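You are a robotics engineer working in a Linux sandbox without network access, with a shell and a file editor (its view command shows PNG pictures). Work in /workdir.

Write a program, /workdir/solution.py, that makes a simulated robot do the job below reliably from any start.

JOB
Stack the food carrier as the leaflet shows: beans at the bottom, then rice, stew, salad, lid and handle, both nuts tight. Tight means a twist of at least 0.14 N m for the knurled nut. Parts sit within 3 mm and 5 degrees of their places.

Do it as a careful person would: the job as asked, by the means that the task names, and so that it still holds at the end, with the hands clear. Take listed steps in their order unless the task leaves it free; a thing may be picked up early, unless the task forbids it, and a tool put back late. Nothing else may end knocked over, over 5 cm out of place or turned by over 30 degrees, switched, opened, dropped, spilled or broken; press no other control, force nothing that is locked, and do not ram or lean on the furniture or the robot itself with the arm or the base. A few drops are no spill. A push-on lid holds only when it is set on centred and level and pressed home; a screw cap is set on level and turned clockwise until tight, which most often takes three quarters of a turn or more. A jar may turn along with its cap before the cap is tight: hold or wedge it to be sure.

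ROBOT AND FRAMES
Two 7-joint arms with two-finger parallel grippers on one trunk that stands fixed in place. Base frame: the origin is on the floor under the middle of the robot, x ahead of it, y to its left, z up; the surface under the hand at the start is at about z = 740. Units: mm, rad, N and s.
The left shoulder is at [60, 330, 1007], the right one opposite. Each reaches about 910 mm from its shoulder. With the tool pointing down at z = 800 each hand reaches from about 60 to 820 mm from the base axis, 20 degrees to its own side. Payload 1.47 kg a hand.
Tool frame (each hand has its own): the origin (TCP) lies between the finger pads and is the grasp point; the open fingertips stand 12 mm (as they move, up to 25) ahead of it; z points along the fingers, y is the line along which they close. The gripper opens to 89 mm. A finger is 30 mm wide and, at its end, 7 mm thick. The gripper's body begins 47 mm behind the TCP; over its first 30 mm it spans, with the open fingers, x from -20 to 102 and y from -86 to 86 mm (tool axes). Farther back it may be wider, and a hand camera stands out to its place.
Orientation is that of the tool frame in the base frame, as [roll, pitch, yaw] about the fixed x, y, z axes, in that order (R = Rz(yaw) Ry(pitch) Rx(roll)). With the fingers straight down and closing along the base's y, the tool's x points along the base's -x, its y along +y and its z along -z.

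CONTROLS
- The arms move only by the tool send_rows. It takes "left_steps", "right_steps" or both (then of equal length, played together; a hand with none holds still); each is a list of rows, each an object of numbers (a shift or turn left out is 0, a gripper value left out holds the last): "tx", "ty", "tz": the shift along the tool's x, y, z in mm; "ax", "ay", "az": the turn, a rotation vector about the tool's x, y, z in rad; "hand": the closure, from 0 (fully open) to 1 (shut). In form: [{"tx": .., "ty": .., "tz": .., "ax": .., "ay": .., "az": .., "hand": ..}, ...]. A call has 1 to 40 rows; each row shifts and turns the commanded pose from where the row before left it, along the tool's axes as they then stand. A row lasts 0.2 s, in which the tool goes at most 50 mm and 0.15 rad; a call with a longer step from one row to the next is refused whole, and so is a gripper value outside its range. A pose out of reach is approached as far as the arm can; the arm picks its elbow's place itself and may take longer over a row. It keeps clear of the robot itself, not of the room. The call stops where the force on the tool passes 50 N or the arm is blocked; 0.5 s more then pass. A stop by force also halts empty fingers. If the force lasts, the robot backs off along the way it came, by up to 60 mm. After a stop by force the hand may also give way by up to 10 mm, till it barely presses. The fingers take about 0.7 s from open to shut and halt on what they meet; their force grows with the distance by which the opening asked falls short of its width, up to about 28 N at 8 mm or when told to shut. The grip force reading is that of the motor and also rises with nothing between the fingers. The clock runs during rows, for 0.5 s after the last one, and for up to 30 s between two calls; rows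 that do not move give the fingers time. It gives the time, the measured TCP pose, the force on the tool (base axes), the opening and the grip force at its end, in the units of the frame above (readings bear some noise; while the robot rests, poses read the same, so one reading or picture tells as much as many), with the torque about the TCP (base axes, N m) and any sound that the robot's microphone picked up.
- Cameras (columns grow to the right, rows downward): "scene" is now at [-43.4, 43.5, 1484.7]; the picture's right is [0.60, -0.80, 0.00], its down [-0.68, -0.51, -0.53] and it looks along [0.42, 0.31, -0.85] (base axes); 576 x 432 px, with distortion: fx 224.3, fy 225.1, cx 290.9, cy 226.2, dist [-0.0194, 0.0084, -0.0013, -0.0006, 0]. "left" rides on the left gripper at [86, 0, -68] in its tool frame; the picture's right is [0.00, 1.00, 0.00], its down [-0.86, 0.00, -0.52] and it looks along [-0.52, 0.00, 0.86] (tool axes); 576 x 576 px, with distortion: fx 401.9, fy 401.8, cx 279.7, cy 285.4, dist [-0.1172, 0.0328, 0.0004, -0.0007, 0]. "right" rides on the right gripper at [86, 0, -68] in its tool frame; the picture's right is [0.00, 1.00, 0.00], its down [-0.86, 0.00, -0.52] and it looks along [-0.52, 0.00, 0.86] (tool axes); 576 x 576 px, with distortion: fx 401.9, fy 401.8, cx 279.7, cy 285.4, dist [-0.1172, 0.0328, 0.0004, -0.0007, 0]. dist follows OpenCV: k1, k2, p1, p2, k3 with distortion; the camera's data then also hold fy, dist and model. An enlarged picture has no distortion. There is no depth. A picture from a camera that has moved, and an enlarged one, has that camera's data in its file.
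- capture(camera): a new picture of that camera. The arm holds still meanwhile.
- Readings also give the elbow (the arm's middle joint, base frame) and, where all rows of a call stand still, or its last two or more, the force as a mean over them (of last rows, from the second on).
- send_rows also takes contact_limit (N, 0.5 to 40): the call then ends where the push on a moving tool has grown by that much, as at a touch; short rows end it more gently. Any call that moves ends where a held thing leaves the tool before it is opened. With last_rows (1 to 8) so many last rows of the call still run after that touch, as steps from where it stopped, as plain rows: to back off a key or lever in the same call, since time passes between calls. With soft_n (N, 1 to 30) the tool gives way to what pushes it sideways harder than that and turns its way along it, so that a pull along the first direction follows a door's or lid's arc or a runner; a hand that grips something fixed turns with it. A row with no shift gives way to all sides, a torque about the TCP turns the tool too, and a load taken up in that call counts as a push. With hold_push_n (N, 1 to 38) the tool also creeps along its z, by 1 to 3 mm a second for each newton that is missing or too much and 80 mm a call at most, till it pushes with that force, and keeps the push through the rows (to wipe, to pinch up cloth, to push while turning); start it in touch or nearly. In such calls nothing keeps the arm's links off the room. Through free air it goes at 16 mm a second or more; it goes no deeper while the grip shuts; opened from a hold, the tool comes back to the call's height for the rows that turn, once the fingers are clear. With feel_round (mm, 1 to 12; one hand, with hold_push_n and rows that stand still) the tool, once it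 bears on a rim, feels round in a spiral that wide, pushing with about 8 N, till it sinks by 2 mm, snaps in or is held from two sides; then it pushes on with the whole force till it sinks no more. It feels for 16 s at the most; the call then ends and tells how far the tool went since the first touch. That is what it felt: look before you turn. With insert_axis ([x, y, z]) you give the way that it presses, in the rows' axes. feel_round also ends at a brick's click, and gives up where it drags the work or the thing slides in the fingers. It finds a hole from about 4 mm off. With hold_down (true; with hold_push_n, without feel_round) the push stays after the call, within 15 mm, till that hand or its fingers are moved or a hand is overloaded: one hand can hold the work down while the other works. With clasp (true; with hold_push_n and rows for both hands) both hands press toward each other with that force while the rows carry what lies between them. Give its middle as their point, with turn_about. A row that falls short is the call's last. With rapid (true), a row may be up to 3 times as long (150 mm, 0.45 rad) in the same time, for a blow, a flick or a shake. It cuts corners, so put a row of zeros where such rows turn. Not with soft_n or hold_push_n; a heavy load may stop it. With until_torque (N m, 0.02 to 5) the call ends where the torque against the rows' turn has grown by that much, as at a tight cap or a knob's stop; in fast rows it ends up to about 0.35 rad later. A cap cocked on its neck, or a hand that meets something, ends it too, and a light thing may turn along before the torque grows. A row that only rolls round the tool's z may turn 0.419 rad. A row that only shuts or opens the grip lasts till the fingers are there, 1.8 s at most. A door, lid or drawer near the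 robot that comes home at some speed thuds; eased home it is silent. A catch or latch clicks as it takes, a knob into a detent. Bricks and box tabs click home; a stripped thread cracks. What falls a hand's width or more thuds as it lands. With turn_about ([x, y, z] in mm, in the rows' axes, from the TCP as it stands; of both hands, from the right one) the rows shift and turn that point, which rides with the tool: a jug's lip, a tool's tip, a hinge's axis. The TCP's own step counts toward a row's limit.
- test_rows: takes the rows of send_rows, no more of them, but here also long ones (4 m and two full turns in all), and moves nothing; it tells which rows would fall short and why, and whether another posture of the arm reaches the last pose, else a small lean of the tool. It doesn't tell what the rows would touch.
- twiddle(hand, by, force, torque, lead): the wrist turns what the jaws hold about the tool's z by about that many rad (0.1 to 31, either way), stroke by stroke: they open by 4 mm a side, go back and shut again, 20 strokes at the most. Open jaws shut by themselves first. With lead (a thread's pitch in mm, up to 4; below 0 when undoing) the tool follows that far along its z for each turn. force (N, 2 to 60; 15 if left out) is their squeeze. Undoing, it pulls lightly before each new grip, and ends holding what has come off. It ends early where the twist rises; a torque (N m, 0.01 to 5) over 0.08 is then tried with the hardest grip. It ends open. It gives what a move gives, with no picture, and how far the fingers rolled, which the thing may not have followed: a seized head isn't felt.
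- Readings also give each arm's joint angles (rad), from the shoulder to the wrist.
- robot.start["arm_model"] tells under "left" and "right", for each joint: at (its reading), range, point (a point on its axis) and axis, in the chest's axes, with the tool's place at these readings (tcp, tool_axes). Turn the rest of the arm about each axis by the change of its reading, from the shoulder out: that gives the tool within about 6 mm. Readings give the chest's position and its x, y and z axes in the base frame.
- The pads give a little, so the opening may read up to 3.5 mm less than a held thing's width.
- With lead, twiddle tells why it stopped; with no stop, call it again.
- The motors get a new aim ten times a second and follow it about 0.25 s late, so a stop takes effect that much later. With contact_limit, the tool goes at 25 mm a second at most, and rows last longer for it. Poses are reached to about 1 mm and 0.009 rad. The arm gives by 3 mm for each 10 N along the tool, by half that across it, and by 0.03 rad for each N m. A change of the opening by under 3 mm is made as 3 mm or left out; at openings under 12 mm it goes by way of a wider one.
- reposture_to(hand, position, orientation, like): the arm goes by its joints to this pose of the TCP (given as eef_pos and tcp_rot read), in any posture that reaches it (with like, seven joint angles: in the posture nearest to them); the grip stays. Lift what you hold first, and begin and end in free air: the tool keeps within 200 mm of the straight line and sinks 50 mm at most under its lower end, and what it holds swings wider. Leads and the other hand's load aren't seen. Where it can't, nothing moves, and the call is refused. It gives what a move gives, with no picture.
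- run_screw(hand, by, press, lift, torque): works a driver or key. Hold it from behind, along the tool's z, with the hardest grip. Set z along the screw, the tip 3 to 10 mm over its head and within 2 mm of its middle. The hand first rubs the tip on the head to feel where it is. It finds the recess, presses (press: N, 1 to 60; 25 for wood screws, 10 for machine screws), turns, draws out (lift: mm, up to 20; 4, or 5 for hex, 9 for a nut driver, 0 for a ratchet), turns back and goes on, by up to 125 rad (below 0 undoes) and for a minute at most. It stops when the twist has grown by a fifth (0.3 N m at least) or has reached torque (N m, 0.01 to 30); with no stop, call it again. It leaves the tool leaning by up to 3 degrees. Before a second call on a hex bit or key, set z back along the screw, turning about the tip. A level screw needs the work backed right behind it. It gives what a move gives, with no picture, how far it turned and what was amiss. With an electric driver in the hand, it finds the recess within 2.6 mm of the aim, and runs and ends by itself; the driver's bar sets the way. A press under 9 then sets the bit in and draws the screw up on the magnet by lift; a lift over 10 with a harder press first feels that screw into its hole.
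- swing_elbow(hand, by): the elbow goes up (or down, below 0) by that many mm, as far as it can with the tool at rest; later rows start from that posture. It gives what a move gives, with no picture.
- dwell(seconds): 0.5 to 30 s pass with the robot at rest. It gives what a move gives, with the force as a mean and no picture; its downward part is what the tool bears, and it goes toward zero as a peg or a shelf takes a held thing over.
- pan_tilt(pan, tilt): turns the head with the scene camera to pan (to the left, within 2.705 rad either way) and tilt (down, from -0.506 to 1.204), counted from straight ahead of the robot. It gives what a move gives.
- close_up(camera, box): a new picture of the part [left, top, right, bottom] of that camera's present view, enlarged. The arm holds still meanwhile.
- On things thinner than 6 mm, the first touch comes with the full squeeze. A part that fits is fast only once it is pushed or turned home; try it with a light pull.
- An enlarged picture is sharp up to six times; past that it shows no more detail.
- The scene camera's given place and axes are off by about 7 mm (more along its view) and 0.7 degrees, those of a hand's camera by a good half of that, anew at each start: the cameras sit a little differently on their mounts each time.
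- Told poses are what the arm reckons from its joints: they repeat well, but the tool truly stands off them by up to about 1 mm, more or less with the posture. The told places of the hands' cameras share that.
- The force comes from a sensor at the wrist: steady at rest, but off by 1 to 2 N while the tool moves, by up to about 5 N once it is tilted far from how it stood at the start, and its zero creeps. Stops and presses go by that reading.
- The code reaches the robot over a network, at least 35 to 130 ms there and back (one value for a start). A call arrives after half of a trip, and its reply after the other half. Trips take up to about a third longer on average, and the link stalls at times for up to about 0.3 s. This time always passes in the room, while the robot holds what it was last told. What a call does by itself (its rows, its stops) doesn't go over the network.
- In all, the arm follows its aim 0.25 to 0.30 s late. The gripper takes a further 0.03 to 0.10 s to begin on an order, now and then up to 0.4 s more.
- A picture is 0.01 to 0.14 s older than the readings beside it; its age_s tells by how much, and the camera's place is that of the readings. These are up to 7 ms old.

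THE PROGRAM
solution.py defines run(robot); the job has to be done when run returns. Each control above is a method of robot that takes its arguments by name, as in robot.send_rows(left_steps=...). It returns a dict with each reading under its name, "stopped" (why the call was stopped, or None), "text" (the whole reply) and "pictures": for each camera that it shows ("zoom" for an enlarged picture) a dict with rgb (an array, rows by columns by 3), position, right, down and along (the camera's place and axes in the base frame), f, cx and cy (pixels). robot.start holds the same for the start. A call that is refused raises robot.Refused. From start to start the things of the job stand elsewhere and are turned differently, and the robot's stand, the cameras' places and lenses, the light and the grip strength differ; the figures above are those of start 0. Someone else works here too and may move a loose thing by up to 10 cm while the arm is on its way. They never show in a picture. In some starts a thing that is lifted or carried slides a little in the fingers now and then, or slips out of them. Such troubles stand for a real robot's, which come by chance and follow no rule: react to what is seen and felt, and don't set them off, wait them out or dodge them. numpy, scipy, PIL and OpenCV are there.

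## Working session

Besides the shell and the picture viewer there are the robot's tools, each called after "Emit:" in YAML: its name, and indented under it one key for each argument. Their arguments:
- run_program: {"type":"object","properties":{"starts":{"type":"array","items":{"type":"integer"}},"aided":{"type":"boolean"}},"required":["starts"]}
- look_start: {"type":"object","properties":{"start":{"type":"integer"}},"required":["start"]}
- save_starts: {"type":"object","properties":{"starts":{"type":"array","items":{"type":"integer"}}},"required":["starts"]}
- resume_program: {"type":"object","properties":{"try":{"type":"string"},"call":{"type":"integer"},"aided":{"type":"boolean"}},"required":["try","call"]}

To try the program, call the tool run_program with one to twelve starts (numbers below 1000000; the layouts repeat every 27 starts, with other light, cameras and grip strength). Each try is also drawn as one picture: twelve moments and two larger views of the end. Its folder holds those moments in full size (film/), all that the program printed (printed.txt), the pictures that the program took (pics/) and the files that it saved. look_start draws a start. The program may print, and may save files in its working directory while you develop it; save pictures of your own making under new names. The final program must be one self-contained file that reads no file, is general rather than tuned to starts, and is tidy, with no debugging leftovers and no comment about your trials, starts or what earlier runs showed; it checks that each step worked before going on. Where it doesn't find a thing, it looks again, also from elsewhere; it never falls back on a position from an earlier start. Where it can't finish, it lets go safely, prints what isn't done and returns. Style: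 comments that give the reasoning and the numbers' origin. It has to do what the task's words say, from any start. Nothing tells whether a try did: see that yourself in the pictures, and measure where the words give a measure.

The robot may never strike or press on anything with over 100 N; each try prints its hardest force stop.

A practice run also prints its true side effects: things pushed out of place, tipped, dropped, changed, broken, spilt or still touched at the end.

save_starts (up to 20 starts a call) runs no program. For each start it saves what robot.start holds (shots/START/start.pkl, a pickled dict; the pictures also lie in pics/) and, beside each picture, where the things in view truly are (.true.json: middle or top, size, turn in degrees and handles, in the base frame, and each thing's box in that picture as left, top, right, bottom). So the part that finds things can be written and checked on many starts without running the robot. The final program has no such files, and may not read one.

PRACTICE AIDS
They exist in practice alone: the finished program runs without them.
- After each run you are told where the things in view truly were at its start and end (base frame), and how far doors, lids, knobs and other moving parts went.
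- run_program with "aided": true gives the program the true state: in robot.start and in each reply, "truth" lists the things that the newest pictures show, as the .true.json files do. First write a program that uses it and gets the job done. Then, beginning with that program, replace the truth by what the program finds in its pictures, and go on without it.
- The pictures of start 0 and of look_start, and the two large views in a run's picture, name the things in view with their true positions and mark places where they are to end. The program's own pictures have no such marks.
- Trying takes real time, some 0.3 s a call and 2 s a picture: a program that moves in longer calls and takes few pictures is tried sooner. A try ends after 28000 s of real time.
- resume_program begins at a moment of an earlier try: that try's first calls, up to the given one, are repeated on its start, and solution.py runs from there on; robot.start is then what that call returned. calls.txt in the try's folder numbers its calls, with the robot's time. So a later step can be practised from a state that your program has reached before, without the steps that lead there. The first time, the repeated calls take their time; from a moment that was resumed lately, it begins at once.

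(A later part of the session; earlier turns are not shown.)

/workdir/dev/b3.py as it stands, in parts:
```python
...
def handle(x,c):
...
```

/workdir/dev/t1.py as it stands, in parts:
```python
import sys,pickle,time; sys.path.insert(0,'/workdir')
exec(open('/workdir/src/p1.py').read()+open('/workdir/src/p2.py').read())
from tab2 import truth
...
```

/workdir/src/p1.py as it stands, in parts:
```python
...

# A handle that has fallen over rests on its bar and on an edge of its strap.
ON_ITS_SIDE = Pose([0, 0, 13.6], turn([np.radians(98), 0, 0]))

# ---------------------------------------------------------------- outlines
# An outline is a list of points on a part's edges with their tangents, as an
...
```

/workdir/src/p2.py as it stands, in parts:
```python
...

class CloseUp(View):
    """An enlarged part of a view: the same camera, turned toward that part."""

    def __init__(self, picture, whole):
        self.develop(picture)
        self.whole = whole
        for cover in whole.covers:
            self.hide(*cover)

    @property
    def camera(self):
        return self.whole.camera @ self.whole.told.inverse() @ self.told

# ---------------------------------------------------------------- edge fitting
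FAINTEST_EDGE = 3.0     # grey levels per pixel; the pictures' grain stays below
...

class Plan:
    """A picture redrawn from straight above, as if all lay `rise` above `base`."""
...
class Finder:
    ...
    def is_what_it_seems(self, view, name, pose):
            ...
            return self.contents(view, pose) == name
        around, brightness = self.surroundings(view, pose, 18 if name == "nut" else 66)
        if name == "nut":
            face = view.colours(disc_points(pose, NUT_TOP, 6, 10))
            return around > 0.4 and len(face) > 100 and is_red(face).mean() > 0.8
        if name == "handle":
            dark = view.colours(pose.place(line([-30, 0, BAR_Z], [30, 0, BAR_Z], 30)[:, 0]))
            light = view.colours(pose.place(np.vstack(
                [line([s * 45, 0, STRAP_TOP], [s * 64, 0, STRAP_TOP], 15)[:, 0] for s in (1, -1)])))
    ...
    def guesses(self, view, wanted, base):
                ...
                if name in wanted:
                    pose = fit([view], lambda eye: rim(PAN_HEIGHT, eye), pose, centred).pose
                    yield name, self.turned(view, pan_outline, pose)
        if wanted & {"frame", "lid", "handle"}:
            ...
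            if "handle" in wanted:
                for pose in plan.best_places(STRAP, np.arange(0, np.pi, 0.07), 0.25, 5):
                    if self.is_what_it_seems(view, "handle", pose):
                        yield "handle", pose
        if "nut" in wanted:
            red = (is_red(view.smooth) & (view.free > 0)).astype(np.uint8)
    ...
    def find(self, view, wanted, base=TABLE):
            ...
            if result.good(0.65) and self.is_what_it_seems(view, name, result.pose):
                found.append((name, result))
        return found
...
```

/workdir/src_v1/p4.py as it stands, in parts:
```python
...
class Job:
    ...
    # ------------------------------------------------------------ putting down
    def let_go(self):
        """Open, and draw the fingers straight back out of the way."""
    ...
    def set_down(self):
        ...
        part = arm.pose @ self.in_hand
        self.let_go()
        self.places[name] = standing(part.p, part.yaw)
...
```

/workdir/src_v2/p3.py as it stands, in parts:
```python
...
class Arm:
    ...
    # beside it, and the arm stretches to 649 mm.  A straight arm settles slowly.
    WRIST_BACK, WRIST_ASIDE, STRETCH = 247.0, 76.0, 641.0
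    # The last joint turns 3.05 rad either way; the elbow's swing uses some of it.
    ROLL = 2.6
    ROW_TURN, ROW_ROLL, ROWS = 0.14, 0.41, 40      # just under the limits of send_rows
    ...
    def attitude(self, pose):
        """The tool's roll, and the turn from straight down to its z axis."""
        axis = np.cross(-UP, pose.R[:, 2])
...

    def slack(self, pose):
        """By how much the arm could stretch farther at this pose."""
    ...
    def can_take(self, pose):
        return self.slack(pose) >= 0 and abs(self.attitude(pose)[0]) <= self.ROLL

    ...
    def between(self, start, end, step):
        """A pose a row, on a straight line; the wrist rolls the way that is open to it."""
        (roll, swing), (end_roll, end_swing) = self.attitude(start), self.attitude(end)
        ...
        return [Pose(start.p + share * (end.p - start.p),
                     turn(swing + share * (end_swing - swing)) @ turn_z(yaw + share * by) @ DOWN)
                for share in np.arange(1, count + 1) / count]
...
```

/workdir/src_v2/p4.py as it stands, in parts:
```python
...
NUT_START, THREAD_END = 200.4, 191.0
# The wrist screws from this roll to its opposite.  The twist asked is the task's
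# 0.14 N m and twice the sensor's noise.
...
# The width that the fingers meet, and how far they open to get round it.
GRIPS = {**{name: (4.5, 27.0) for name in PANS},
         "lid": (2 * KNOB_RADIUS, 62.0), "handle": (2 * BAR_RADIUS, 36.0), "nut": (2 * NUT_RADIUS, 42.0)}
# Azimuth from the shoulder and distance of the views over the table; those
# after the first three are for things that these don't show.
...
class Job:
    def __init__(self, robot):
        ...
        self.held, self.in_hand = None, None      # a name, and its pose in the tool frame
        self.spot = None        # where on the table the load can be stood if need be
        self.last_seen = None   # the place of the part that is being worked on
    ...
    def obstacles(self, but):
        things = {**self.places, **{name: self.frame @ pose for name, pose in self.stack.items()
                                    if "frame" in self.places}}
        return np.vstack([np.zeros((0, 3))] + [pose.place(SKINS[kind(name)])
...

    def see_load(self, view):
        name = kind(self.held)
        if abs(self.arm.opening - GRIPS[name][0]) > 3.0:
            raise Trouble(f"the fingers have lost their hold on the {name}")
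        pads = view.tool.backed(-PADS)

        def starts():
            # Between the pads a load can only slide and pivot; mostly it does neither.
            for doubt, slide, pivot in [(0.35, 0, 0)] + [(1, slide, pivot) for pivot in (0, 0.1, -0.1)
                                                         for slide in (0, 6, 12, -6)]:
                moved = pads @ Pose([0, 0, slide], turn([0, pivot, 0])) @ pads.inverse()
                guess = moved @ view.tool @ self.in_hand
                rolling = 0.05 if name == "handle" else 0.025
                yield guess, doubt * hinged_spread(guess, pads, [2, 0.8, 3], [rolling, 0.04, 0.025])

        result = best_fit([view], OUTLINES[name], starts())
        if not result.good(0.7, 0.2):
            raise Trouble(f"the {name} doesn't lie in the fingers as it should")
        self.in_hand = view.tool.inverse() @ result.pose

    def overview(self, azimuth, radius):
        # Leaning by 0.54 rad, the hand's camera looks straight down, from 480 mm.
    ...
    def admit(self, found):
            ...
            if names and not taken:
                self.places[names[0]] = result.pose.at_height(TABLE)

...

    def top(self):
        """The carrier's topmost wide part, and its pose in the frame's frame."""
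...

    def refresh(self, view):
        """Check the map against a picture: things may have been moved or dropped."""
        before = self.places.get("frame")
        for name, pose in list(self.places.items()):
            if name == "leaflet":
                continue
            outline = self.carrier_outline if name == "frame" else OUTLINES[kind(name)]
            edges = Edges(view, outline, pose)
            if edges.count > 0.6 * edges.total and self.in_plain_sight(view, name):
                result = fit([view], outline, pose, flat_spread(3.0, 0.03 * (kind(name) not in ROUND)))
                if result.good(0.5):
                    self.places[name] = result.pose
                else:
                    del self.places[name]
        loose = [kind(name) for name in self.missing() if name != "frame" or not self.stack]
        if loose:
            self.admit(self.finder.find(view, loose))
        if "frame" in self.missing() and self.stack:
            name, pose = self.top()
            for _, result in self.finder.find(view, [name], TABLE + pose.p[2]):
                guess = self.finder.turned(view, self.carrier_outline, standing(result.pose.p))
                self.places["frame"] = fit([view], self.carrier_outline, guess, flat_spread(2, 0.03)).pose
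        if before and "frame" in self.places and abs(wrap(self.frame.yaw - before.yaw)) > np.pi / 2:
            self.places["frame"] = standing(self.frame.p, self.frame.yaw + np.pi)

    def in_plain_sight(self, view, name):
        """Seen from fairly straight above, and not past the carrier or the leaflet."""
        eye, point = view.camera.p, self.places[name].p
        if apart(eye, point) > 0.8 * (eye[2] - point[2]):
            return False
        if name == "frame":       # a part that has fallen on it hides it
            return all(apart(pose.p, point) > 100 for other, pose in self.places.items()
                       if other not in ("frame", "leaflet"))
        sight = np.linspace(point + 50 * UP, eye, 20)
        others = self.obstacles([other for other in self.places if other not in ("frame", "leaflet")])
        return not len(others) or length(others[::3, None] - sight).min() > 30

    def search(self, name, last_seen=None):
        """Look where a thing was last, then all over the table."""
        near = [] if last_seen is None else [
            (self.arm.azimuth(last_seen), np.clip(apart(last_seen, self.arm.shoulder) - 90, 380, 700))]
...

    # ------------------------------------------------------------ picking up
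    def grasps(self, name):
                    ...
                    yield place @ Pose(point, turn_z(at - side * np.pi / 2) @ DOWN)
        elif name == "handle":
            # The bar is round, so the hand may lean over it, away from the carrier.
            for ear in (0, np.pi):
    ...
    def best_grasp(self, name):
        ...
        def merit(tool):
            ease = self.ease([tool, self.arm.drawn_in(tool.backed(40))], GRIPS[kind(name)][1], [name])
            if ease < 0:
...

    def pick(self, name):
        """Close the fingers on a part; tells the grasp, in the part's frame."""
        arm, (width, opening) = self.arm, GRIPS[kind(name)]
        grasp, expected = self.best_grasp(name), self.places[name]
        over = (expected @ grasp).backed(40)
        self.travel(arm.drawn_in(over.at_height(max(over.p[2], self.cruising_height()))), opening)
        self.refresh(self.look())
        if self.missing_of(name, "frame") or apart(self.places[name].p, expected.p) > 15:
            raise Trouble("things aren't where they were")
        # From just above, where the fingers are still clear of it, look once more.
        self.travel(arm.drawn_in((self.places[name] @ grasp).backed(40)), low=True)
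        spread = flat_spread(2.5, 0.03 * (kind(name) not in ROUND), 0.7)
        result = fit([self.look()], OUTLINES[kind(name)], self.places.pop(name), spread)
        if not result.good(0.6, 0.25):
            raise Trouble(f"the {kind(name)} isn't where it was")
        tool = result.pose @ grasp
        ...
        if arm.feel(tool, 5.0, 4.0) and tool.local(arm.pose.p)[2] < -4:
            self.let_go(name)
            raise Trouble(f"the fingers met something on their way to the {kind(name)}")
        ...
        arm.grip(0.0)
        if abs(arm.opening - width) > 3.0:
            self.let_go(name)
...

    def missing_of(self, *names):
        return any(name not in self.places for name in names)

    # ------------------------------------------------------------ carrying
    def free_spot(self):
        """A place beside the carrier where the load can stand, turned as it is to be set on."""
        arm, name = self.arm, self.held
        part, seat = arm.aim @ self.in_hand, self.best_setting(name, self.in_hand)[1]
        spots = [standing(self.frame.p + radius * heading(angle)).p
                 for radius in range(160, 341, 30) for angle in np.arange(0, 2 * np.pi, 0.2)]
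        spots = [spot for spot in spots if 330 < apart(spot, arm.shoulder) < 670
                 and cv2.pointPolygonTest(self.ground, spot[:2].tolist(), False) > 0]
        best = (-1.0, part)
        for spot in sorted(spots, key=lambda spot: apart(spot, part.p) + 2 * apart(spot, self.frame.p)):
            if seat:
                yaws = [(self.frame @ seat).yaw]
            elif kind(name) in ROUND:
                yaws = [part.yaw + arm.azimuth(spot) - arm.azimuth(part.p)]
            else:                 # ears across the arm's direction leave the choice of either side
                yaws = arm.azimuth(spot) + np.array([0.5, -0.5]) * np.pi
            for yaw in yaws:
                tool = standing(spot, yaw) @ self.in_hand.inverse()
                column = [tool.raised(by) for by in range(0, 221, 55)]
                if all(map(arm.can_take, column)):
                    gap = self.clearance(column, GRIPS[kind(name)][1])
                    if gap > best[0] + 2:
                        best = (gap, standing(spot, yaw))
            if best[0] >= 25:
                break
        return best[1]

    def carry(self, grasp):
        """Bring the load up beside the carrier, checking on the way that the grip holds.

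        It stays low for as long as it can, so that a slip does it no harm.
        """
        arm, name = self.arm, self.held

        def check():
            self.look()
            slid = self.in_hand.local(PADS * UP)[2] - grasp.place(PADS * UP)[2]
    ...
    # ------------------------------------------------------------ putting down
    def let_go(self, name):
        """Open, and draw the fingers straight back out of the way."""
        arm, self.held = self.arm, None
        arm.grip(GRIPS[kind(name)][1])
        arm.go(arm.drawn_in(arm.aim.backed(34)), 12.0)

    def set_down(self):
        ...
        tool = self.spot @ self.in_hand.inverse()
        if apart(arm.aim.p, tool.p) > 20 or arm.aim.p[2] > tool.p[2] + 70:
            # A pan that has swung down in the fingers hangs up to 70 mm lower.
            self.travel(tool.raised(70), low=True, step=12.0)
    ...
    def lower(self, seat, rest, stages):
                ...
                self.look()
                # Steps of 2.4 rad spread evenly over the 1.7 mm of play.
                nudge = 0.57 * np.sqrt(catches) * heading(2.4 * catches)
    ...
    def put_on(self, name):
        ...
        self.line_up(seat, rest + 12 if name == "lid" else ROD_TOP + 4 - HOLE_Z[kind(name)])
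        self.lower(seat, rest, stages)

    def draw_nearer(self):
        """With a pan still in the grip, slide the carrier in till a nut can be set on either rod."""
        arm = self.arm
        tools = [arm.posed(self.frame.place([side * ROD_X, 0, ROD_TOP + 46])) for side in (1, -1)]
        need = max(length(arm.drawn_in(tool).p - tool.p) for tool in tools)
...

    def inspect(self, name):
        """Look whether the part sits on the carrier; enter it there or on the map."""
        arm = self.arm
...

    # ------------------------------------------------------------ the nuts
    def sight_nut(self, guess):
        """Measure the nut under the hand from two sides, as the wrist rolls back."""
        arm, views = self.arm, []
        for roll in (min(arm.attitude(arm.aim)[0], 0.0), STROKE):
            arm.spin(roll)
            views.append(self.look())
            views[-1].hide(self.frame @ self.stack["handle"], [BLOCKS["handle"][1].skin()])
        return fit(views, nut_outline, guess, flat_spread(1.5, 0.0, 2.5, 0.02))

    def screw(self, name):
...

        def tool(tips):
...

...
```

```bash
cd /workdir && python - <<'EOF'
def sub(s,a,b,new):
    i=s.index(a); j=s.index(b,i) if b else len(s); return s[:i]+new+s[j:]
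def rep(s,a,b):
    assert s.count(a)==1,(s.count(a),a); return s.replace(a,b)

p='/workdir/src/p2.py'; s=open(p).read()
s=sub(s,'class CloseUp(View):','# ---------------------------------------------------------------- edge fitting','''class CloseUp(View):
    """An enlarged part of a view."""

    def __init__(self, picture, whole):
        self.develop(picture)
        self.mount = whole.mount
        for cover in whole.covers:
            self.hide(*cover)


''')
s=rep(s,'''        around, brightness = self.surroundings(view, pose, 18 if name == "nut" else 66)
        if name == "nut":
            face = view.colours(disc_points(pose, NUT_TOP, 6, 10))
            return around > 0.4 and len(face) > 100 and is_red(face).mean() > 0.8
        if name == "handle":
            dark = view.colours(pose.place(line([-30, 0, BAR_Z], [30, 0, BAR_Z], 30)[:, 0]))
''','''        around, brightness = self.surroundings(view, standing(pose.p, z=pose.p[2]),
                                               18 if name == "nut" else 66)
        if name == "nut":
            return around > 0.4 and shows_nut(view, pose)
        if name == "handle":
            dark = view.colours(pose.place(line([-30, 0, BAR_Z], [30, 0, BAR_Z], 30)[:, 0]))
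            if has_fallen(pose):      # its strap is then seen edge on
                return len(dark) > 20 and around > 0.25 and self.is_table(dark).mean() < 0.5 \\
                    and np.median(dark) < 0.7 * brightness
''')
s=rep(s,'''class Plan:''','''def shows_nut(view, pose):
    face = view.colours(disc_points(pose, NUT_TOP, 6, 10))
    return len(face) > 100 and is_red(face).mean() > 0.75


class Plan:''')
s=sub(s,'''                for pose in plan.best_places(STRAP,''','''        if "nut" in wanted:''','''                yaws, bar = np.arange(0, np.pi, 0.07), tabs(0, BAR_END, BAR_RADIUS, 2, 0, 10)
                poses = plan.best_places(STRAP, yaws, 0.25, 5) + [
                    pose @ standing([0, 0], yaw, 0) @ ON_ITS_SIDE
                    for pose in plan.best_places(bar, yaws, 0.3, 5) for yaw in (0, np.pi)]
                for pose in poses:
                    if self.is_what_it_seems(view, "handle", pose):
                        yield "handle", pose
''')
s=rep(s,'''                found.append((name, result))''','''                result.pose = result.pose.at_height(pose.p[2])
                found.append((name, result))''')
s=rep(s,'''                    pose = fit([view], lambda eye: rim(PAN_HEIGHT, eye), pose, centred).pose
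''','''                    pose = fit([view], lambda eye: rim(PAN_HEIGHT, eye), pose, centred).pose
''')
s=rep(s,"result.pose = result.pose.at_height(pose.p[2])","result.pose = result.pose.at_height(pose.p[2] if has_fallen(pose) else base)")
open(p,'w').write(s)

p='/workdir/src/p1.py'; s=open(p).read()
s=sub(s,'# A handle that has fallen over','# ---------------------------------------------------------------- outlines','''# A handle that has fallen over rests on an edge of its strap and on its bar,
# which here lies over the origin.
ON_ITS_SIDE = Pose([0, 39.9, 13.6], turn([np.radians(98), 0, 0]))


def has_fallen(pose):
    return pose.tilt > 1.0


''')
open(p,'w').write(s)

p='/workdir/src/p3.py'; s=open(p).read()
s+='''
    def close_up(self, view, point):
        """The part of the present view round this point, enlarged four times."""
        half = len(view.rgb) // 8
        u, v = np.clip(view.project(point), half, len(view.rgb) - half).astype(int).tolist()
        reply = self.robot.close_up(camera=self.side, box=[u - half, v - half, u + half, v + half])
        return CloseUp(reply["pictures"]["zoom"], view)
'''
s=rep(s,'''        return self.slack(pose) >= 0 and abs(self.attitude(pose)[0]) <= self.ROLL''','''        return 0 <= self.slack(pose) <= self.FOLDED and abs(self.attitude(pose)[0]) <= self.ROLL''')
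s=rep(s,'''    WRIST_BACK, WRIST_ASIDE, STRETCH = 247.0, 76.0, 641.0
''','''    WRIST_BACK, WRIST_ASIDE, STRETCH = 247.0, 76.0, 641.0
    FOLDED = 380.0        # short of its stretch by more, the arm is in its own way
''')
open(p,'w').write(s)

p='/workdir/src/p4.py'; s=open(p).read()
s=sub(s,'# The wrist screws from this roll','PADS = ','''STROKE = 2.3                      # the wrist screws from this roll to its opposite
# Twists: one that a free nut doesn't reach, the task's 0.14 N m with twice the
# sensor's noise on top, and one beyond which there is no need to go.
SEATED, TIGHT, AMPLE = 0.12, 0.16, 0.3
''')
s=sub(s,'GRIPS = {','# Azimuth from','''GRIPS = {**{name: (4.5, 27.0) for name in PANS}, "lid": (2 * KNOB_RADIUS, 62.0),
         "handle": (2 * BAR_RADIUS, 36.0), "nut": (2 * NUT_RADIUS, 42.0)}
GRIP_BY_THE_ENDS = (2 * BAR_END, FULL_OPENING)                  # of a fallen handle's bar
''')
s=rep(s,'''        self.spot = None ''','''        self.width, self.opening = None, None     # of the grip, as in GRIPS
        self.spot = None ''')
s=rep(s,'''for name, pose in self.stack.items()
                                    if "frame" in self.places}}''','''for name, pose in self.stack.items()}}''')
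s=sub(s,'    def see_load(self','    def overview(','''    def see_load(self, view):
        name, before = kind(self.held), view.tool @ self.in_hand
        if abs(self.arm.opening - self.width) > 3.0:
            raise Trouble(f"the fingers have lost their hold on the {name}")
        # Between the pads a load can slide and pivot, and do little else.
        spread = hinged_spread(before, view.tool.backed(-PADS), [2.5, 0.8, 3], [0.025, 0.04, 0.025])
        if name in PANS:          # a pan slides sideways by turning about its middle
            spread[0] = np.append(0 * UP, before.R[:, 2] * 2.5 / RIM_IN)
        result = fit([view], OUTLINES[name], before, 0.35 * spread)
        if not result.good(0.72, 0.2):
            result = best_fit([view], OUTLINES[name], (
                (before.nudged(np.array([sideways, 0, down, 0, pivot, 0]) @ spread), spread)
                for pivot in (0, 2.5, -2.5) for down in (0, 2, 4, -2) for sideways in (0, 2, -2)))
        if not result.good(0.68, 0.2):
            raise Trouble(f"the {name} doesn't lie in the fingers as it should")
        self.in_hand = view.tool.inverse() @ result.pose

''')
s=rep(s,"self.places[names[0]] = result.pose.at_height(TABLE)","self.places[names[0]] = result.pose")
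s=sub(s,'    def top(self):','    # ------------------------------------------------------------ picking up','''    def refresh(self, view):
        """Check the map against a picture: things may have been moved or dropped."""
        for name, pose in list(self.places.items()):
            if name in SEATS and self.in_plain_sight(view, OUTLINES[kind(name)], pose):
                spread = flat_spread(3.0, 0.03 * (kind(name) not in ROUND))
                result = fit([view], OUTLINES[kind(name)], pose, spread)
                if result.good(0.65):
                    self.places[name] = result.pose
                else:
                    del self.places[name]
        if self.missing():
            self.admit(self.finder.find(view, map(kind, self.missing())))
        if not fit([view], self.carrier_outline, self.frame, flat_spread(2.0, 0.02)).good(0.5, 0.0):
            frame = self.find_carrier(view)
            if frame and apart(frame.p, self.frame.p) > 6:
                self.places["frame"] = frame
                raise Trouble("the carrier has been moved")

    def in_plain_sight(self, view, outline, pose):
        """Mostly in the picture, seen fairly steeply, and not past the carrier or the leaflet."""
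        eye, edges = view.camera.p, Edges(view, outline, pose)
        if edges.count < 0.6 * edges.total or apart(eye, pose.p) > 0.8 * (eye[2] - pose.p[2]):
            return False
        tall = self.obstacles([name for name in SEATS if name not in self.stack])
        return length(tall[::3, None] - np.linspace(pose.p + 50 * UP, eye, 20)).min() > 30

    def lookouts(self, point):
        """Views of the table, the first of them over this point if there is one."""
        if point is not None:
            radius = np.clip(apart(point, self.arm.shoulder) - 90, 380, 700)
            yield self.overview(self.arm.azimuth(point), radius)
        for where in OVERVIEWS:
            yield self.overview(*where)

    def search(self, name):
        """Make sure that a loose part is on the map."""
        if name not in self.places:
            for view in self.lookouts(self.last_seen):
                self.refresh(view)
                if name in self.places:
                    return
            raise Trouble(f"the {kind(name)} is nowhere to be seen")

    # ------------------------------------------------------------ seeing the carrier
    def top(self):
        """The carrier's topmost wide part, and its pose in the frame's frame."""
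        names = [name for name in self.stack if kind(name) != "nut"]
        return (names[-1], self.stack[names[-1]]) if names else ("frame", Pose([0, 0, 0], np.eye(3)))

    def carrier_outline(self, eye):
        name, pose = self.top()
        edges = [posed_outline(OUTLINES[name], pose, eye)]
        if name == "lid":         # it is round: the ears under it show the turn
            edges.append(posed_outline(lambda e: past_rim(PAN_EARS, e, PAN_HEIGHT),
                                       self.stack[PANS[-1]], eye))
        if name == "handle":      # the lid's edge shows beside it
            edges.append(arc(self.stack["lid"].place(LID_EDGE * UP), LID_RADIUS, 80))
        return np.vstack(edges)

    def find_carrier(self, view):
        """The frame's rough pose, wherever the picture shows the carrier; or None."""
        name, top = self.top()
        if "lid" in self.stack:
            plan = Plan(view, TABLE, SEATS["lid"][2] + LID_EDGE)
            places = plan.best_places(arc([0, 0, 0], LID_RADIUS, 120), [0.0], 0.15, 3)
        else:
            places = [standing(result.pose.p) for _, result in self.finder.find(view, [name], TABLE + top.p[2])]
        result = best_fit([view], self.carrier_outline, (
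            (self.finder.turned(view, self.carrier_outline, place), flat_spread(2.5, 0.04)) for place in places))
        if not result or not result.good(0.6):
            return None
        # Both ends look alike; the rods keep their names.
        return standing(result.pose.p, self.frame.yaw + wrap(result.pose.yaw - self.frame.yaw, np.pi))

    def find_tip(self, view, near):
        """The tip of a rod within about 8 mm of this point; or None.

        Steel on steel, it shows well enough in an enlarged picture only.
        """
        shifts = [0 * UP] + [4.5 * heading(angle) for angle in np.arange(6) * np.pi / 3]
        result = best_fit([self.arm.close_up(view, near)], tip_outline,
                          ((Pose(near + shift, np.eye(3)), flat_spread(2.0)) for shift in shifts))
        return result.pose.p if result.good(0.68, 0.7) else None

    def measure_rods(self):
        """Measure the frame by its rods, with an empty hand; tells the view, or None."""
        arm = self.arm
        # From beside the line of the rods, the camera sees both alike and the top part whole.
        over = arm.posed(self.frame.p, wrap(self.frame.yaw + np.pi / 2 - arm.azimuth(self.frame.p), np.pi))
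        self.travel(arm.drawn_in(over.shifted(-25 * over.R[:, 0]).at_height(self.cruising_height() + 20)))
        view = self.look()
        rough = fit([view], self.carrier_outline, self.frame, flat_spread(3.0, 0.04))
        frame = rough.pose if rough.good(0.6) else self.find_carrier(view)
        tips = (frame or self.frame).place([[ROD_X, 0, ROD_TOP], [-ROD_X, 0, ROD_TOP]])
        # A nut hides its rod; the handle under it then has to do.
        tips = [tip if frame and shows_nut(view, Pose(tip - 9 * UP, np.eye(3))) else self.find_tip(view, tip)
                for tip in tips]
        if any(tip is None for tip in tips) or abs(apart(*tips) - 2 * ROD_X) > 2.5:
            return None
        self.places["frame"] = standing(np.mean(tips, axis=0), bearing(tips[0] - tips[1]))
        return view

    def measure_carrier(self):
        """Measure the frame, wherever it has got to; tells the view."""
        view, lookouts = self.measure_rods(), self.lookouts(self.frame.p)
        while not view:
            far = next(lookouts, None)
            if not far:
                raise Trouble("the carrier is nowhere to be seen")
            frame = self.find_carrier(far)
            if frame:
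                self.places["frame"] = frame
                view = self.measure_rods()
        return view

    def inspect(self, name):
        """Measure the carrier and look whether this part sits on it."""
        view = self.measure_carrier()
        seat = self.stack.pop(name, Pose(SEATS[name], np.eye(3)))
        if name in self.places:
            return False
        if kind(name) == "nut":
            if shows_nut(view, self.frame @ seat.at_height(ROD_TOP - 9)):
                self.stack[name] = seat
            return name in self.stack
        part = fit([view], OUTLINES[name], self.frame @ seat, flat_spread(2.5, 0.04 * (name != "lid"), 3.0, 0.03))
        if part.good(0.6):
            # At this height and level, a part is on the rods or in the pan below,
            # which leaves it less play than the task allows.
            pose = self.frame.inverse() @ part.pose
            miss = pose.p - SEATS[name]
            if length(miss[:2]) < 4 and abs(miss[2]) < 2.5 and pose.tilt < 0.06:
                self.stack[name] = pose
            else:
                self.places[name] = part.pose
        return name in self.stack

    def sight_rod(self, seat):
        """Measure a rod again with the wrist as it will be over the seat: that
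        takes out what is left of the camera's and the arm's errors."""
        arm, tool = self.arm, self.frame @ seat @ self.in_hand.inverse()
        # A nut's own rod, else the one on the camera's side.
        side = np.sign(seat.p[0] or tool.R[:, 0] @ self.frame.R[:, 0])
        expected = self.frame.place([side * ROD_X, 0, ROD_TOP])

        def merit(pose):
            sight = (pose @ self.in_hand).local(np.linspace(pose.place(CAMERA), expected, 30))
            free = min(block.gap(sight) for block in BLOCKS[kind(self.held)])
            return min(free, 9.0) + min(arm.slack(pose), 0.0)

        # The tip is to lie nearly under the camera, where its height hardly counts.
        poses = [Pose(expected - tool.R @ [x, y, 0], tool.R).at_height(self.cruising_height())
                 for x, y in ((55, 0), (62, 32), (62, -32), (78, 35), (78, -35))]
        self.travel(arm.drawn_in(max(poses, key=merit)))
        tip = self.find_tip(self.look(), expected)
        if tip is None or apart(tip, expected) > 3.5:
            raise Trouble("the rod isn't where it was")
        self.places["frame"] = self.frame.shifted(tip - expected)

''')
s=rep(s,'''        elif name == "handle":
            # The bar''','''        elif has_fallen(place):
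            # By the bar's ends, leaning toward the strap: the hand can then tip the
            # handle up.  If the wrist can't roll so far, it first turns the handle.
            bar = standing(place.place(BAR_Z * UP), bearing(place.R[:, 2]), TABLE + 2)
            tool = bar @ Pose([0, 0, 0], turn([0, 0.4, 0]) @ DOWN) @ Pose([-9, 0, 0], np.eye(3))
            if not self.arm.can_take(tool):
                tool = bar @ Pose([0, 0, 0], turn_z(np.pi) @ DOWN)
            yield tool.backed(finger_reach(FULL_OPENING - 25) + 3)
        elif name == "handle":
            # The bar''')
s=rep(s,'''            ease = self.ease([tool, self.arm.drawn_in(tool.backed(40))], GRIPS[kind(name)][1], [name])''','''            ease = self.ease([tool, self.arm.drawn_in(tool.backed(40))], self.opening, [name])''')
s=sub(s,'    def pick(self','        # From just above','''    def pick(self, name):
        """Close the fingers on a part; tells the grasp, in the part's frame."""
        arm, expected = self.arm, self.places[name]
        self.width, self.opening = GRIP_BY_THE_ENDS if has_fallen(expected) else GRIPS[kind(name)]
        self.last_seen, grasp = expected.p, self.best_grasp(name)
        over = (expected @ grasp).backed(40)
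        self.travel(arm.drawn_in(over.at_height(max(over.p[2], self.cruising_height()))), self.opening)
        self.refresh(self.look())
        if name not in self.places or apart(self.places[name].p, expected.p) > 15:
            raise Trouble(f"the {kind(name)} isn't where it was")
''')
s=rep(s,"if not result.good(0.6, 0.25):\n            raise Trouble(f\"the {kind(name)} isn't where it was\")","if not result.good(0.66, 0.25):\n            raise Trouble(f\"the {kind(name)} isn't where it was\")")
s=s.replace("self.let_go(name)","self.let_go()")
s=rep(s,"if abs(arm.opening - width) > 3.0:","if abs(arm.opening - self.width) > 3.0:")
s=sub(s,'    def missing_of(','    def carry(','''    # ------------------------------------------------------------ carrying
    def stances(self, spot, seat):
        """How the load might be stood on a spot: if it can, turned as it is to be set on."""
        arm, part = self.arm, self.arm.aim @ self.in_hand
        if has_fallen(part):
            # Within 30 degrees of upright, the handle rocks onto its heavy strap.
            upright, turned = (arm.posed(spot, *how).R @ self.in_hand.R for how in ((0.0, 1.0), (1.5, 0.0)))
            pose = Pose(spot, upright if upright[2, 2] > 0.85 else turned)
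            return [pose.raised(TABLE - pose.place(SKINS["handle"])[:, 2].min())]
        if seat:
            return [standing(spot, (self.frame @ seat).yaw)]
        if kind(self.held) in ROUND:
            return [standing(spot, part.yaw + arm.azimuth(spot) - arm.azimuth(part.p))]
        # Ears across the arm's direction leave the choice of either side.
        return [standing(spot, arm.azimuth(spot) + side * np.pi / 2) for side in (1, -1)]

    def free_spot(self):
        """A pose beside the carrier in which the load can stand."""
        arm, part = self.arm, self.arm.aim @ self.in_hand
        seat = self.best_setting(self.held, self.in_hand)[1]
        spots = [standing(self.frame.p + radius * heading(angle)).p
                 for radius in range(160, 341, 30) for angle in np.arange(0, 2 * np.pi, 0.2)]
        spots = [spot for spot in spots if 330 < apart(spot, arm.shoulder) < 670
                 and cv2.pointPolygonTest(self.ground, spot[:2].tolist(), False) > 0]
        best = (-1.0, part)
        for spot in sorted(spots, key=lambda spot: apart(spot, part.p) + 2 * apart(spot, self.frame.p)):
            for pose in self.stances(spot, seat):
                column = [(pose @ self.in_hand.inverse()).raised(by) for by in range(0, 221, 55)]
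                if all(map(arm.can_take, column)):
                    gap = self.clearance(column, self.opening)
                    if gap > best[0] + 2:
                        best = (gap, pose)
            if best[0] >= 25:
                break
        return best[1]

''')
s=rep(s,'''        It stays low for as long as it can, so that a slip does it no harm.
''','''        Over free table it is carried low, as one carries what might spill.
        False if it can't be set on the carrier in this grip.
''')
s=rep(s,'''    def let_go(self, name):''','''    def let_go(self):''')
s=rep(s,"        arm.grip(GRIPS[kind(name)][1])\n","        arm.grip(self.opening)\n")
s=rep(s,'''        arm, name = self.arm, self.held
        tool = self.spot @ self.in_hand.inverse()
        if apart(''','''        arm, tool = self.arm, self.spot @ self.in_hand.inverse()
        if apart(''')
s=rep(s,"evenly over the 1.7 mm of play","evenly over the holes' play")
s=rep(s,'''        self.lower(seat, rest, stages)
''','''        self.lower(seat, rest, stages)
        if name in PANS:
            self.draw_nearer()
        self.stack[name], self.last_seen = seat.at_height(rest), self.frame.place(seat.p)
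        self.let_go()
''')
s=sub(s,'    def inspect(self, name):\n        """Look whether',None,'''    # ------------------------------------------------------------ the nuts
    def sight_nut(self, name):
        """Measure the nut under the hand from two sides, as the wrist rolls back."""
        arm, views, guess = self.arm, [], self.frame @ self.stack[name]
        for roll in (min(arm.attitude(arm.aim)[0], 0.0), STROKE):
            arm.spin(roll)
            views.append(self.look())
            views[-1].hide(self.frame @ self.stack["handle"], [BLOCKS["handle"][1].skin()])
        result = best_fit(views, nut_outline, ((guess.raised(by), flat_spread(2.0, 0.0, 2.5, 0.02))
                                               for by in (0, 5, -5, 10)), 0.7)
        if not result.good(0.55, 0.25):
            raise Trouble("the nut isn't where it was")
        # The turning fingers draw the carrier about a little.
        self.places["frame"] = self.frame.shifted((result.pose.p - guess.p) * [1, 1, 0])
        self.stack[name] = self.stack[name].raised(result.pose.p[2] - guess.p[2])
        return standing(result.pose.p, z=result.pose.p[2])

    def tighten(self, zero):
        """Turn the gripped nut on in small steps; tells the greatest twist that it bore.

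        After a stop by torque the wrist springs back, which loosens the nut, so
        the last turn is a plain one.  The fingers slip on the knurl before
        anything can come to harm; 0.6 rad take them over its next ridge.
        """
        arm, most = self.arm, 0.0
        for _ in range(12):
            arm.follow([arm.aim @ Pose([0, 0, 0], turn_z(0.05))])
            most = max(most, arm.moment[2] - zero)
            if most > AMPLE:
                break
        return most

    def screw(self, name):
        """Turn a nut down its rod till it is tight."""
        arm, bottom = self.arm, TABLE + SEATS[name][2]

        def tool(tips):
            point = standing(self.frame.place(self.stack[name].p), z=bottom + tips).p
            return arm.posed(point + finger_reach(2 * NUT_RADIUS) * UP,
                             np.clip(arm.attitude(arm.aim)[0], -STROKE, STROKE))

        # Opened by just 2.5 mm a side, the fingers turn clear of the handle's bar.
        loose, seated = 2 * NUT_RADIUS + 5, False
        self.travel(tool(34), loose)
        for stroke in range(20):      # the 6.5 turns of thread take nine
            nut, zero = self.sight_nut(name), arm.moment[2]
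            gap = nut.p[2] - bottom
            if gap > NUT_START - SEATS[name][2] + 3:
                self.places[name] = nut
                del self.stack[name]
                raise Trouble("the nut hasn't sunk on to its thread")
            # Fingertips 5 mm over the strap cover the knurl all the way down.
            if stroke == 0 or apart(arm.pose.p, nut.p) > 1.2:
                arm.feel(tool(5), 4.0, 5.0)
            arm.grip(0.0)
            # The pictures give the gap to about 1.5 mm; a nut that binds higher isn't home.
            if seated and self.tighten(zero) >= TIGHT and gap < 2.5:
                return self.let_go()
            # A stop comes 0.25 s late: near the end, turn slowly.
            seated = arm.spin(-STROKE, Arm.ROW_ROLL if gap > 1.8 else 0.1, until_torque=SEATED)
            arm.grip(loose)
        raise Trouble("the nut doesn't get tight")

    # ------------------------------------------------------------ the whole
    def bring(self, name):
        """Bring a loose part to its seat, taking a new grip on the way if need be."""
        for _ in range(4):
            self.search(name)
            if self.carry(self.pick(name)):
                return self.put_on(name)
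            self.set_down()
        raise Trouble(f"no grip on the {kind(name)} suits its seat")

    def assemble(self, name):
        """Bring a part and look at the outcome, again and again till it is in place."""
        self.last_seen = None
        for attempt in range(10):
            try:
                if self.held:
                    self.set_down()
                if attempt and self.inspect(name):
                    if kind(name) == "nut":
                        self.screw(name)
                    return True
                self.bring(name)
            except Trouble as trouble:
                print(f"{name}: {trouble}")
                if self.held and self.arm.opening < self.width - 2.0:
                    self.last_seen, self.held = (self.arm.pose @ self.in_hand).p, None
        return False

    def work(self, done):
        """Do the job, and enter each part in `done` once it is seen to be in place."""
        self.survey()
        for name in SEATS:
            # Each inspection measures the carrier for the next part, but screwing moves it.
            if name in (PANS[0], "nut 2"):
                self.measure_carrier()
            if self.assemble(name):
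                done.append(name)
            elif kind(name) != "nut":     # only the second nut doesn't rest on the part before it
                return

    def withdraw(self):
        """Leave the load on the table, if there is one, and take the hand away."""
        arm = self.arm
        if self.held:
            self.set_down()
        self.travel(arm.posed(arm.at(0.3, 380, TABLE + 360)))


def run(robot):
    other, job, done = Arm(robot, "right"), Job(robot), []
    aside = other.posed(other.at(0.1, 280, TABLE + 360), other.attitude(other.aim)[0])
    for step in (lambda: other.go(aside, 45.0), lambda: job.work(done), job.withdraw):
        try:
            step()
        except (Trouble, robot.Refused) as trouble:
            print(trouble)
    undone = [name for name in SEATS if name not in done]
    print("Not done: " + ", ".join(undone) if undone else "The carrier is stacked and both nuts are tight.")
''')
open(p,'w').write(s)
EOF
./build.sh && python -c "import ast;ast.parse(open('solution.py').read())" && cat dev/t6.py dev/t4.py | head -90
```

```text
1786 /workdir/solution.py
exec(open('/workdir/dev/lib.py').read())
def held(run):
    X,err=looks(run); out=[]
    for x in X:
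        l=[l for l in x['lines'] if 'fit see_load' in l]; t=[l for l in x['lines'] if 'truth' in l]
        if not l or not t: continue
        m=re.search(r'see_load (\w+) q([\d.]+) s[\d.]+ at \[(.*?)\] yaw([-\d.]+)',l[-1]); n=m[1]; P=np.array(m[3].split(),float)
        T=[np.array(re.findall(r'-?\d+',s),float) for s in re.findall(n+r'\((.*?)\)',t[0])]
        if not T: continue
        T=min(T,key=lambda t:length(t[:2]-P[:2])); out.append((x,err,n,Pose(P,turn_z(np.radians(float(m[4])))),T))
    return out
def one(run):
    s=''
    for x,err,n,g,T in held(run):
        if n not in sys.argv[1].split(','): continue
        v=view_of(x,err); r=fit([v],OUTLINES[n],g,np.array([2,2,2,.03,.03,.02*(n not in ROUND)]))
        h={'lid':11.5,'handle':24,'nut':8}.get(n,23); c=r.pose.place([0,0,h]); ih=v.tool.inverse()@r.pose
        half=np.array({'lid':[59,59,11.5],'handle':[85,13,24],'nut':[12.5,12.5,8]}.get(n,[85,58,23])); foot=c[2]-abs(r.pose.R[2])@half
        s+=f"{run[4:]} {x['call']} {n} q{r.quality:.2f} s{r.seen:.2f} dxy{(c[:2]-T[:2]).round(1)} dfoot {foot-T[2]:.1f} tilt {np.degrees(r.pose.tilt):.1f}/{T[4]:.0f} dyaw {np.degrees(wrap(r.pose.yaw-np.radians(T[3]),np.pi)):.1f} inhand {ih.p.round(1)} z{np.degrees(ih.R[:2,2]).round(1)}\n"
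    return s
if __name__=='__main__': pmap(one,sys.argv[2:])
exec(open('/workdir/dev/lib.py').read())
from tab2 import truth
os.chdir('/workdir')
class Fake:
    def __init__(s,st): s.start=st
def follow(s,poses,opening=None,**k):
    global LOG
    rows=s.rows(poses)
    assert max(np.hypot(np.hypot(r['ax'],r['ay']),r['az']) for r in rows)<.15 and max(length([r['tx'],r['ty'],r['tz']]) for r in rows)<50
    LOG['slack']=min(LOG['slack'],min(s.slack(p) for p in poses)); LOG['t']+=.2*len(poses)+.6
    s.aim=s.pose=poses[-1]; s.last_joint=s.attitude(s.aim)[0]; LOG['roll']=max(LOG['roll'],max(abs(s.attitude(p)[0]) for p in poses))
    if opening is not None: s.opening=opening if opening else GRIPS[kind(LOG['name'])][0]
    return False
Arm.follow=follow
Job.look=lambda s:None; Job.refresh=lambda s,v:None
def fit(views,outline,guess,spread): return Fit(guess,1,1)
_fs=Job.free_spot
def fs(s):
    r=_fs(s); t=r@s.in_hand.inverse(); a=s.arm
    LOG['c']=f"({apart(r.p,s.frame.p):.0f},g{s.clearance([t.raised(b) for b in range(0,221,55)]):.0f},w{s.clearance(a.between(a.aim.raised(16),t.raised(16),24)):.0f})"; return r
Job.free_spot=fs
def screw(s,name): s.stack[name]=Pose(SEATS[name],np.eye(3)); return True
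Job.screw=screw
def insp(s,name): s.stack[name]=Pose(SEATS[name],np.eye(3)); return True
Job.inspect=insp
def work(s,seed=None):
    global LOG
    LOG=dict(slack=99,t=0,roll=0)
    st=pickle.load(open(f'shots/{s}/start.pkl','rb')); j=Job(Fake(st)); T=truth(s)
    if s==0: T=T+[dict(name='carrier lid',centre=[650,900,0],yaw=0,foot_top_z=[740])]
    for t in T:
        if t['name'] in NM:
            n=NM[t['name']]; j.places[n if n!='nut' else f'nut {1+("nut 1" in j.places)}']=tpose(t)
    j.places.pop('leaflet',0); j.ground=cv2.convexHull(np.float32([p.p[:2] for p in j.places.values()]))
    j.places['leaflet']=standing([max(j.frame.p[0]+95,min(j.places['rice'].p[0],j.places['salad'].p[0])+75),j.frame.p[1]])
    a=j.arm; a.aim=a.pose=a.posed(a.at(.1,580,1120)); a.last_joint=0; o=f'{s}:'; f0=j.frame.p; t0=time.time()
    for name in SEATS:
        LOG['name']=name; j.last_seen=None; o+=' '+name[:2]
        for k in range(4):
            try:
                if j.attempt(name): break
                o+='+'
            except Trouble as e: o+=f' [{e}]'
        else: o+=' FAIL'; break
        o+=LOG.pop('c','')
    j.withdraw()
    return o+f" moved{apart(f0,j.frame.p):.0f} slack{LOG['slack']:.0f} roll{LOG['roll']:.1f} t{LOG['t']:.0f} cpu{time.time()-t0:.0f}"
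if __name__=='__main__': pmap(work,range(27))
```

```bash
cd /workdir && cat > dev/ed.py <<'EOF'
def sub(s,a,b,new):
    i=s.index(a); j=s.index(b,i) if b else len(s); return s[:i]+new+s[j:]
def rep(s,a,b):
    assert s.count(a)==1,(s.count(a),a); return s.replace(a,b)
class F:
    def __init__(s,n): s.p=f'/workdir/src/p{n}.py' if isinstance(n,int) else n; s.s=open(s.p).read()
    def rep(s,a,b): s.s=rep(s.s,a,b); return s
    def sub(s,a,b,n): s.s=sub(s.s,a,b,n); return s
    def save(s): open(s.p,'w').write(s.s)
EOF
cd dev && python - <<'EOF'
from ed import *
f=F(3)
f.sub('        """The tool\'s roll, and the turn from','    def slack','''        """The tool's roll, and its swing: the turn from straight down, in axes that roll along."""
        axis = np.cross(-UP, pose.R[:, 2])
        swing = axis * pose.tilt / max(length(axis), 1e-9)
        yaw = bearing(turn(-swing) @ pose.R[:, 0])
        return wrap(yaw - self.azimuth(pose.p)), swing @ turn_z(yaw)

''')
f.rep("turn(swing + share * (end_swing - swing)) @ turn_z(yaw + share * by) @ DOWN)","turn_z(yaw + share * by) @ turn(swing + share * (end_swing - swing)) @ DOWN)")
f.rep('"""A pose a row, on a straight line; the wrist rolls the way that is open to it."""','''"""A pose a row, on a straight line.

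        The wrist rolls the way that is open to it, and a level load stays level.
        """''')
f.save()
f=F(4)
f.sub("            tool = bar @ Pose([0, 0, 0], turn([0, 0.4","        elif name == \"handle\":",'''            tool = bar @ Pose([0, 0, 0], turn([0, 0.4, 0]) @ DOWN) @ Pose([-12, 0, 0], np.eye(3))
            if not self.arm.can_take(tool):
                tool = bar @ Pose([0, 0, 0], turn_z(np.pi) @ DOWN)
            yield tool.backed(finger_reach(2 * BAR_END) + 1)
''')
f.rep('''        if apart(arm.aim.p, tool.p) > 20 or arm.aim.p[2] > tool.p[2] + 70:
''','''        way = arm.aim.step_to(tool)
        if length(way[:2]) > 20 or way[2] < -70 or length(way[3:]) > 0.3:
''')
f.save()
f=F('/workdir/dev/t4.py')
f.sub("def screw(s,name)","def work(",'''Job.screw=lambda s,n:None
Job.inspect=lambda s,n:(s.measure_rods(),n in s.stack)[1]
Job.find_tip=lambda s,v,p:p
shows_nut=lambda v,p:False
_sd=Job.set_down
def sd(s):
    n=s.held; _sd(s); s.places[n]=s.spot; LOG['c']+='+'
Job.set_down=sd
''')
f.sub("        for k in range(4):","        o+=LOG.pop","        if not j.assemble(name): o+=' FAIL'; break\n")
f.save()
EOF
python t4.py | cut -c1-220 | sed 's/,g40//g; s/,w40//g' | awk '{print $1,$7,$8,$(NF-4),$(NF-3),$(NF-2),$(NF-1),$NF, (/FAIL/?"FAIL":"")}' | column -c 200
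```

```text
bash: column: command not found
```

```bash
cd /workdir/dev && cat > t7.py <<'EOF'
# offline replay of see_load and inspect fits against truth
from lib import *
def T_of(x,n,near):
    t=[l for l in x['lines'] if 'truth' in l]
    T=[np.array(re.findall(r'-?\d+',s),float) for s in re.findall(n+r'\((.*?)\)',t[0])] if t else []
    return min(T,key=lambda t:length(t[:2]-near[:2])) if T else None
class A: pass
def one(run):
    X,err=looks(run); j=Job.__new__(Job); j.arm=A(); j.held=None; R={}; bad=[]; t0=time.time()
    L=open(f'/workdir/runs/{run}/log.txt').read()
    picks=[int(m) for m in re.findall(r'\[ *(\d+) +\d+\] >> carry',L)]; lastpick=-1
    for x in X:
        l=[l for l in x['lines'] if 'fit see_load' in l]; li=[l for l in x['lines'] if 'fit inspect handle' in l]
        if li:
            v=view_of(x,err); T=T_of(x,'handle',np.zeros(3))
            r=fit([v],handle_outline,standing(T,np.radians(T[3]),929.),flat_spread(2.5,.04,3,.03)); bad.append(f"insp q{r.quality:.2f} z{r.pose.p[2]-929:.1f} t{np.degrees(r.pose.tilt):.1f}")
        if not l: continue
        m=re.search(r'see_load (\w+) q([\d.]+) s[\d.]+ at \[(.*?)\] yaw([-\d.]+)',l[0]); n=m[1]; v=view_of(x,err)
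        pk=max(p for p in picks if p<=x['call'])
        if pk!=lastpick:
            lastpick=pk; j.held=n; j.width=GRIPS[n][0]; d=np.array(re.search(r' d \[(.*?)\]',l[0])[1].split(),float)
            j.in_hand=v.tool.inverse()@Pose(np.array(m[3].split(),float)-d,turn_z(np.radians(float(m[4]))))
        j.arm.opening=j.width; Q=[]
        global fit
        f0=fit
        def spy(*a): r=f0(*a); Q.append(r.quality); return r
        fit=spy
        try: j.see_load(v)
        except Trouble as e: bad.append(f"{x['call']}:{n} FAIL {max(Q):.2f}")
        fit=f0
        P=v.tool@j.in_hand; T=T_of(x,n,P.p)
        if T is None: continue
        h={'lid':11.5,'handle':24,'nut':8}.get(n,23); c=P.place([0,0,h]); half=np.array({'lid':[59,59,11.5],'handle':[86,13,24],'nut':[12.5,12.5,8]}.get(n,[85,58,23]))
        e=[apart(c,T),c[2]-abs(P.R[2])@half-T[2],np.degrees(P.tilt)-T[4],max(Q)]
        R.setdefault('pan' if n in PANS else n,[]).append(e)
        if len(Q)>1: bad.append(f"{x['call']}:{n} {Q[0]:.2f}>{max(Q):.2f}/{len(Q)} dz{e[1]:.1f}")
    return run[2:]+' '+' '.join(f"{k}[q{np.min(v,0)[3]:.2f} z{np.min(v,0)[1]:.1f}..{np.max(v,0)[1]:.1f} t{abs(np.array(v))[:,2].max():.1f}]" for k,v in R.items())+'\n     '+'; '.join(bad[:9])
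if __name__=='__main__': pmap(one,[os.path.basename(f) for a in sys.argv[1:] for f in sorted(glob.glob('/workdir/runs/'+a))])
EOF
sed -i 's/^        global fit$//; s/^def one(run):/def one(run):\n    global fit/' t7.py; time python t7.py '01[45]_start*' | sed 's/0\././g'
```

```text
multiprocessing.pool.RemoteTraceback: 
"""
Traceback (most recent call last):
  File "/workdir/dev/t7.py", line 35, in one
    e=[apart(c,T),c[2]-abs(P.R[2])@half-T[2],np.degrees(P.tilt)-T[4],max(Q)]
                                                                     ~~~^^^
ValueError: max() iterable argument is empty
"""

The above exception was the direct cause of the following exception:

Traceback (most recent call last):
  File "/workdir/dev/t7.py", line 39, in <module>
    if __name__=='__main__': pmap(one,[os.path.basename(f) for a in sys.argv[1:] for f in sorted(glob.glob('/workdir/runs/'+a))])
                             ~~~~^^^^^^^^^^^^^^^^^^^^^^^^^^^^^^^^^^^^^^^^^^^^^^^^^^^^^^^^^^^^^^^^^^^^^^^^^^^^^^^^^^^^^^^^^^^^^^^^
  File "/workdir/dev/lib.py", line 25, in pmap
    for o in p.imap(f,xs): print(o)
             ~~~~~~^^^^^^
ValueError: max() iterable argument is empty

real	0m0.438s
user	0m0.644s
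sys	0m0.056s
```

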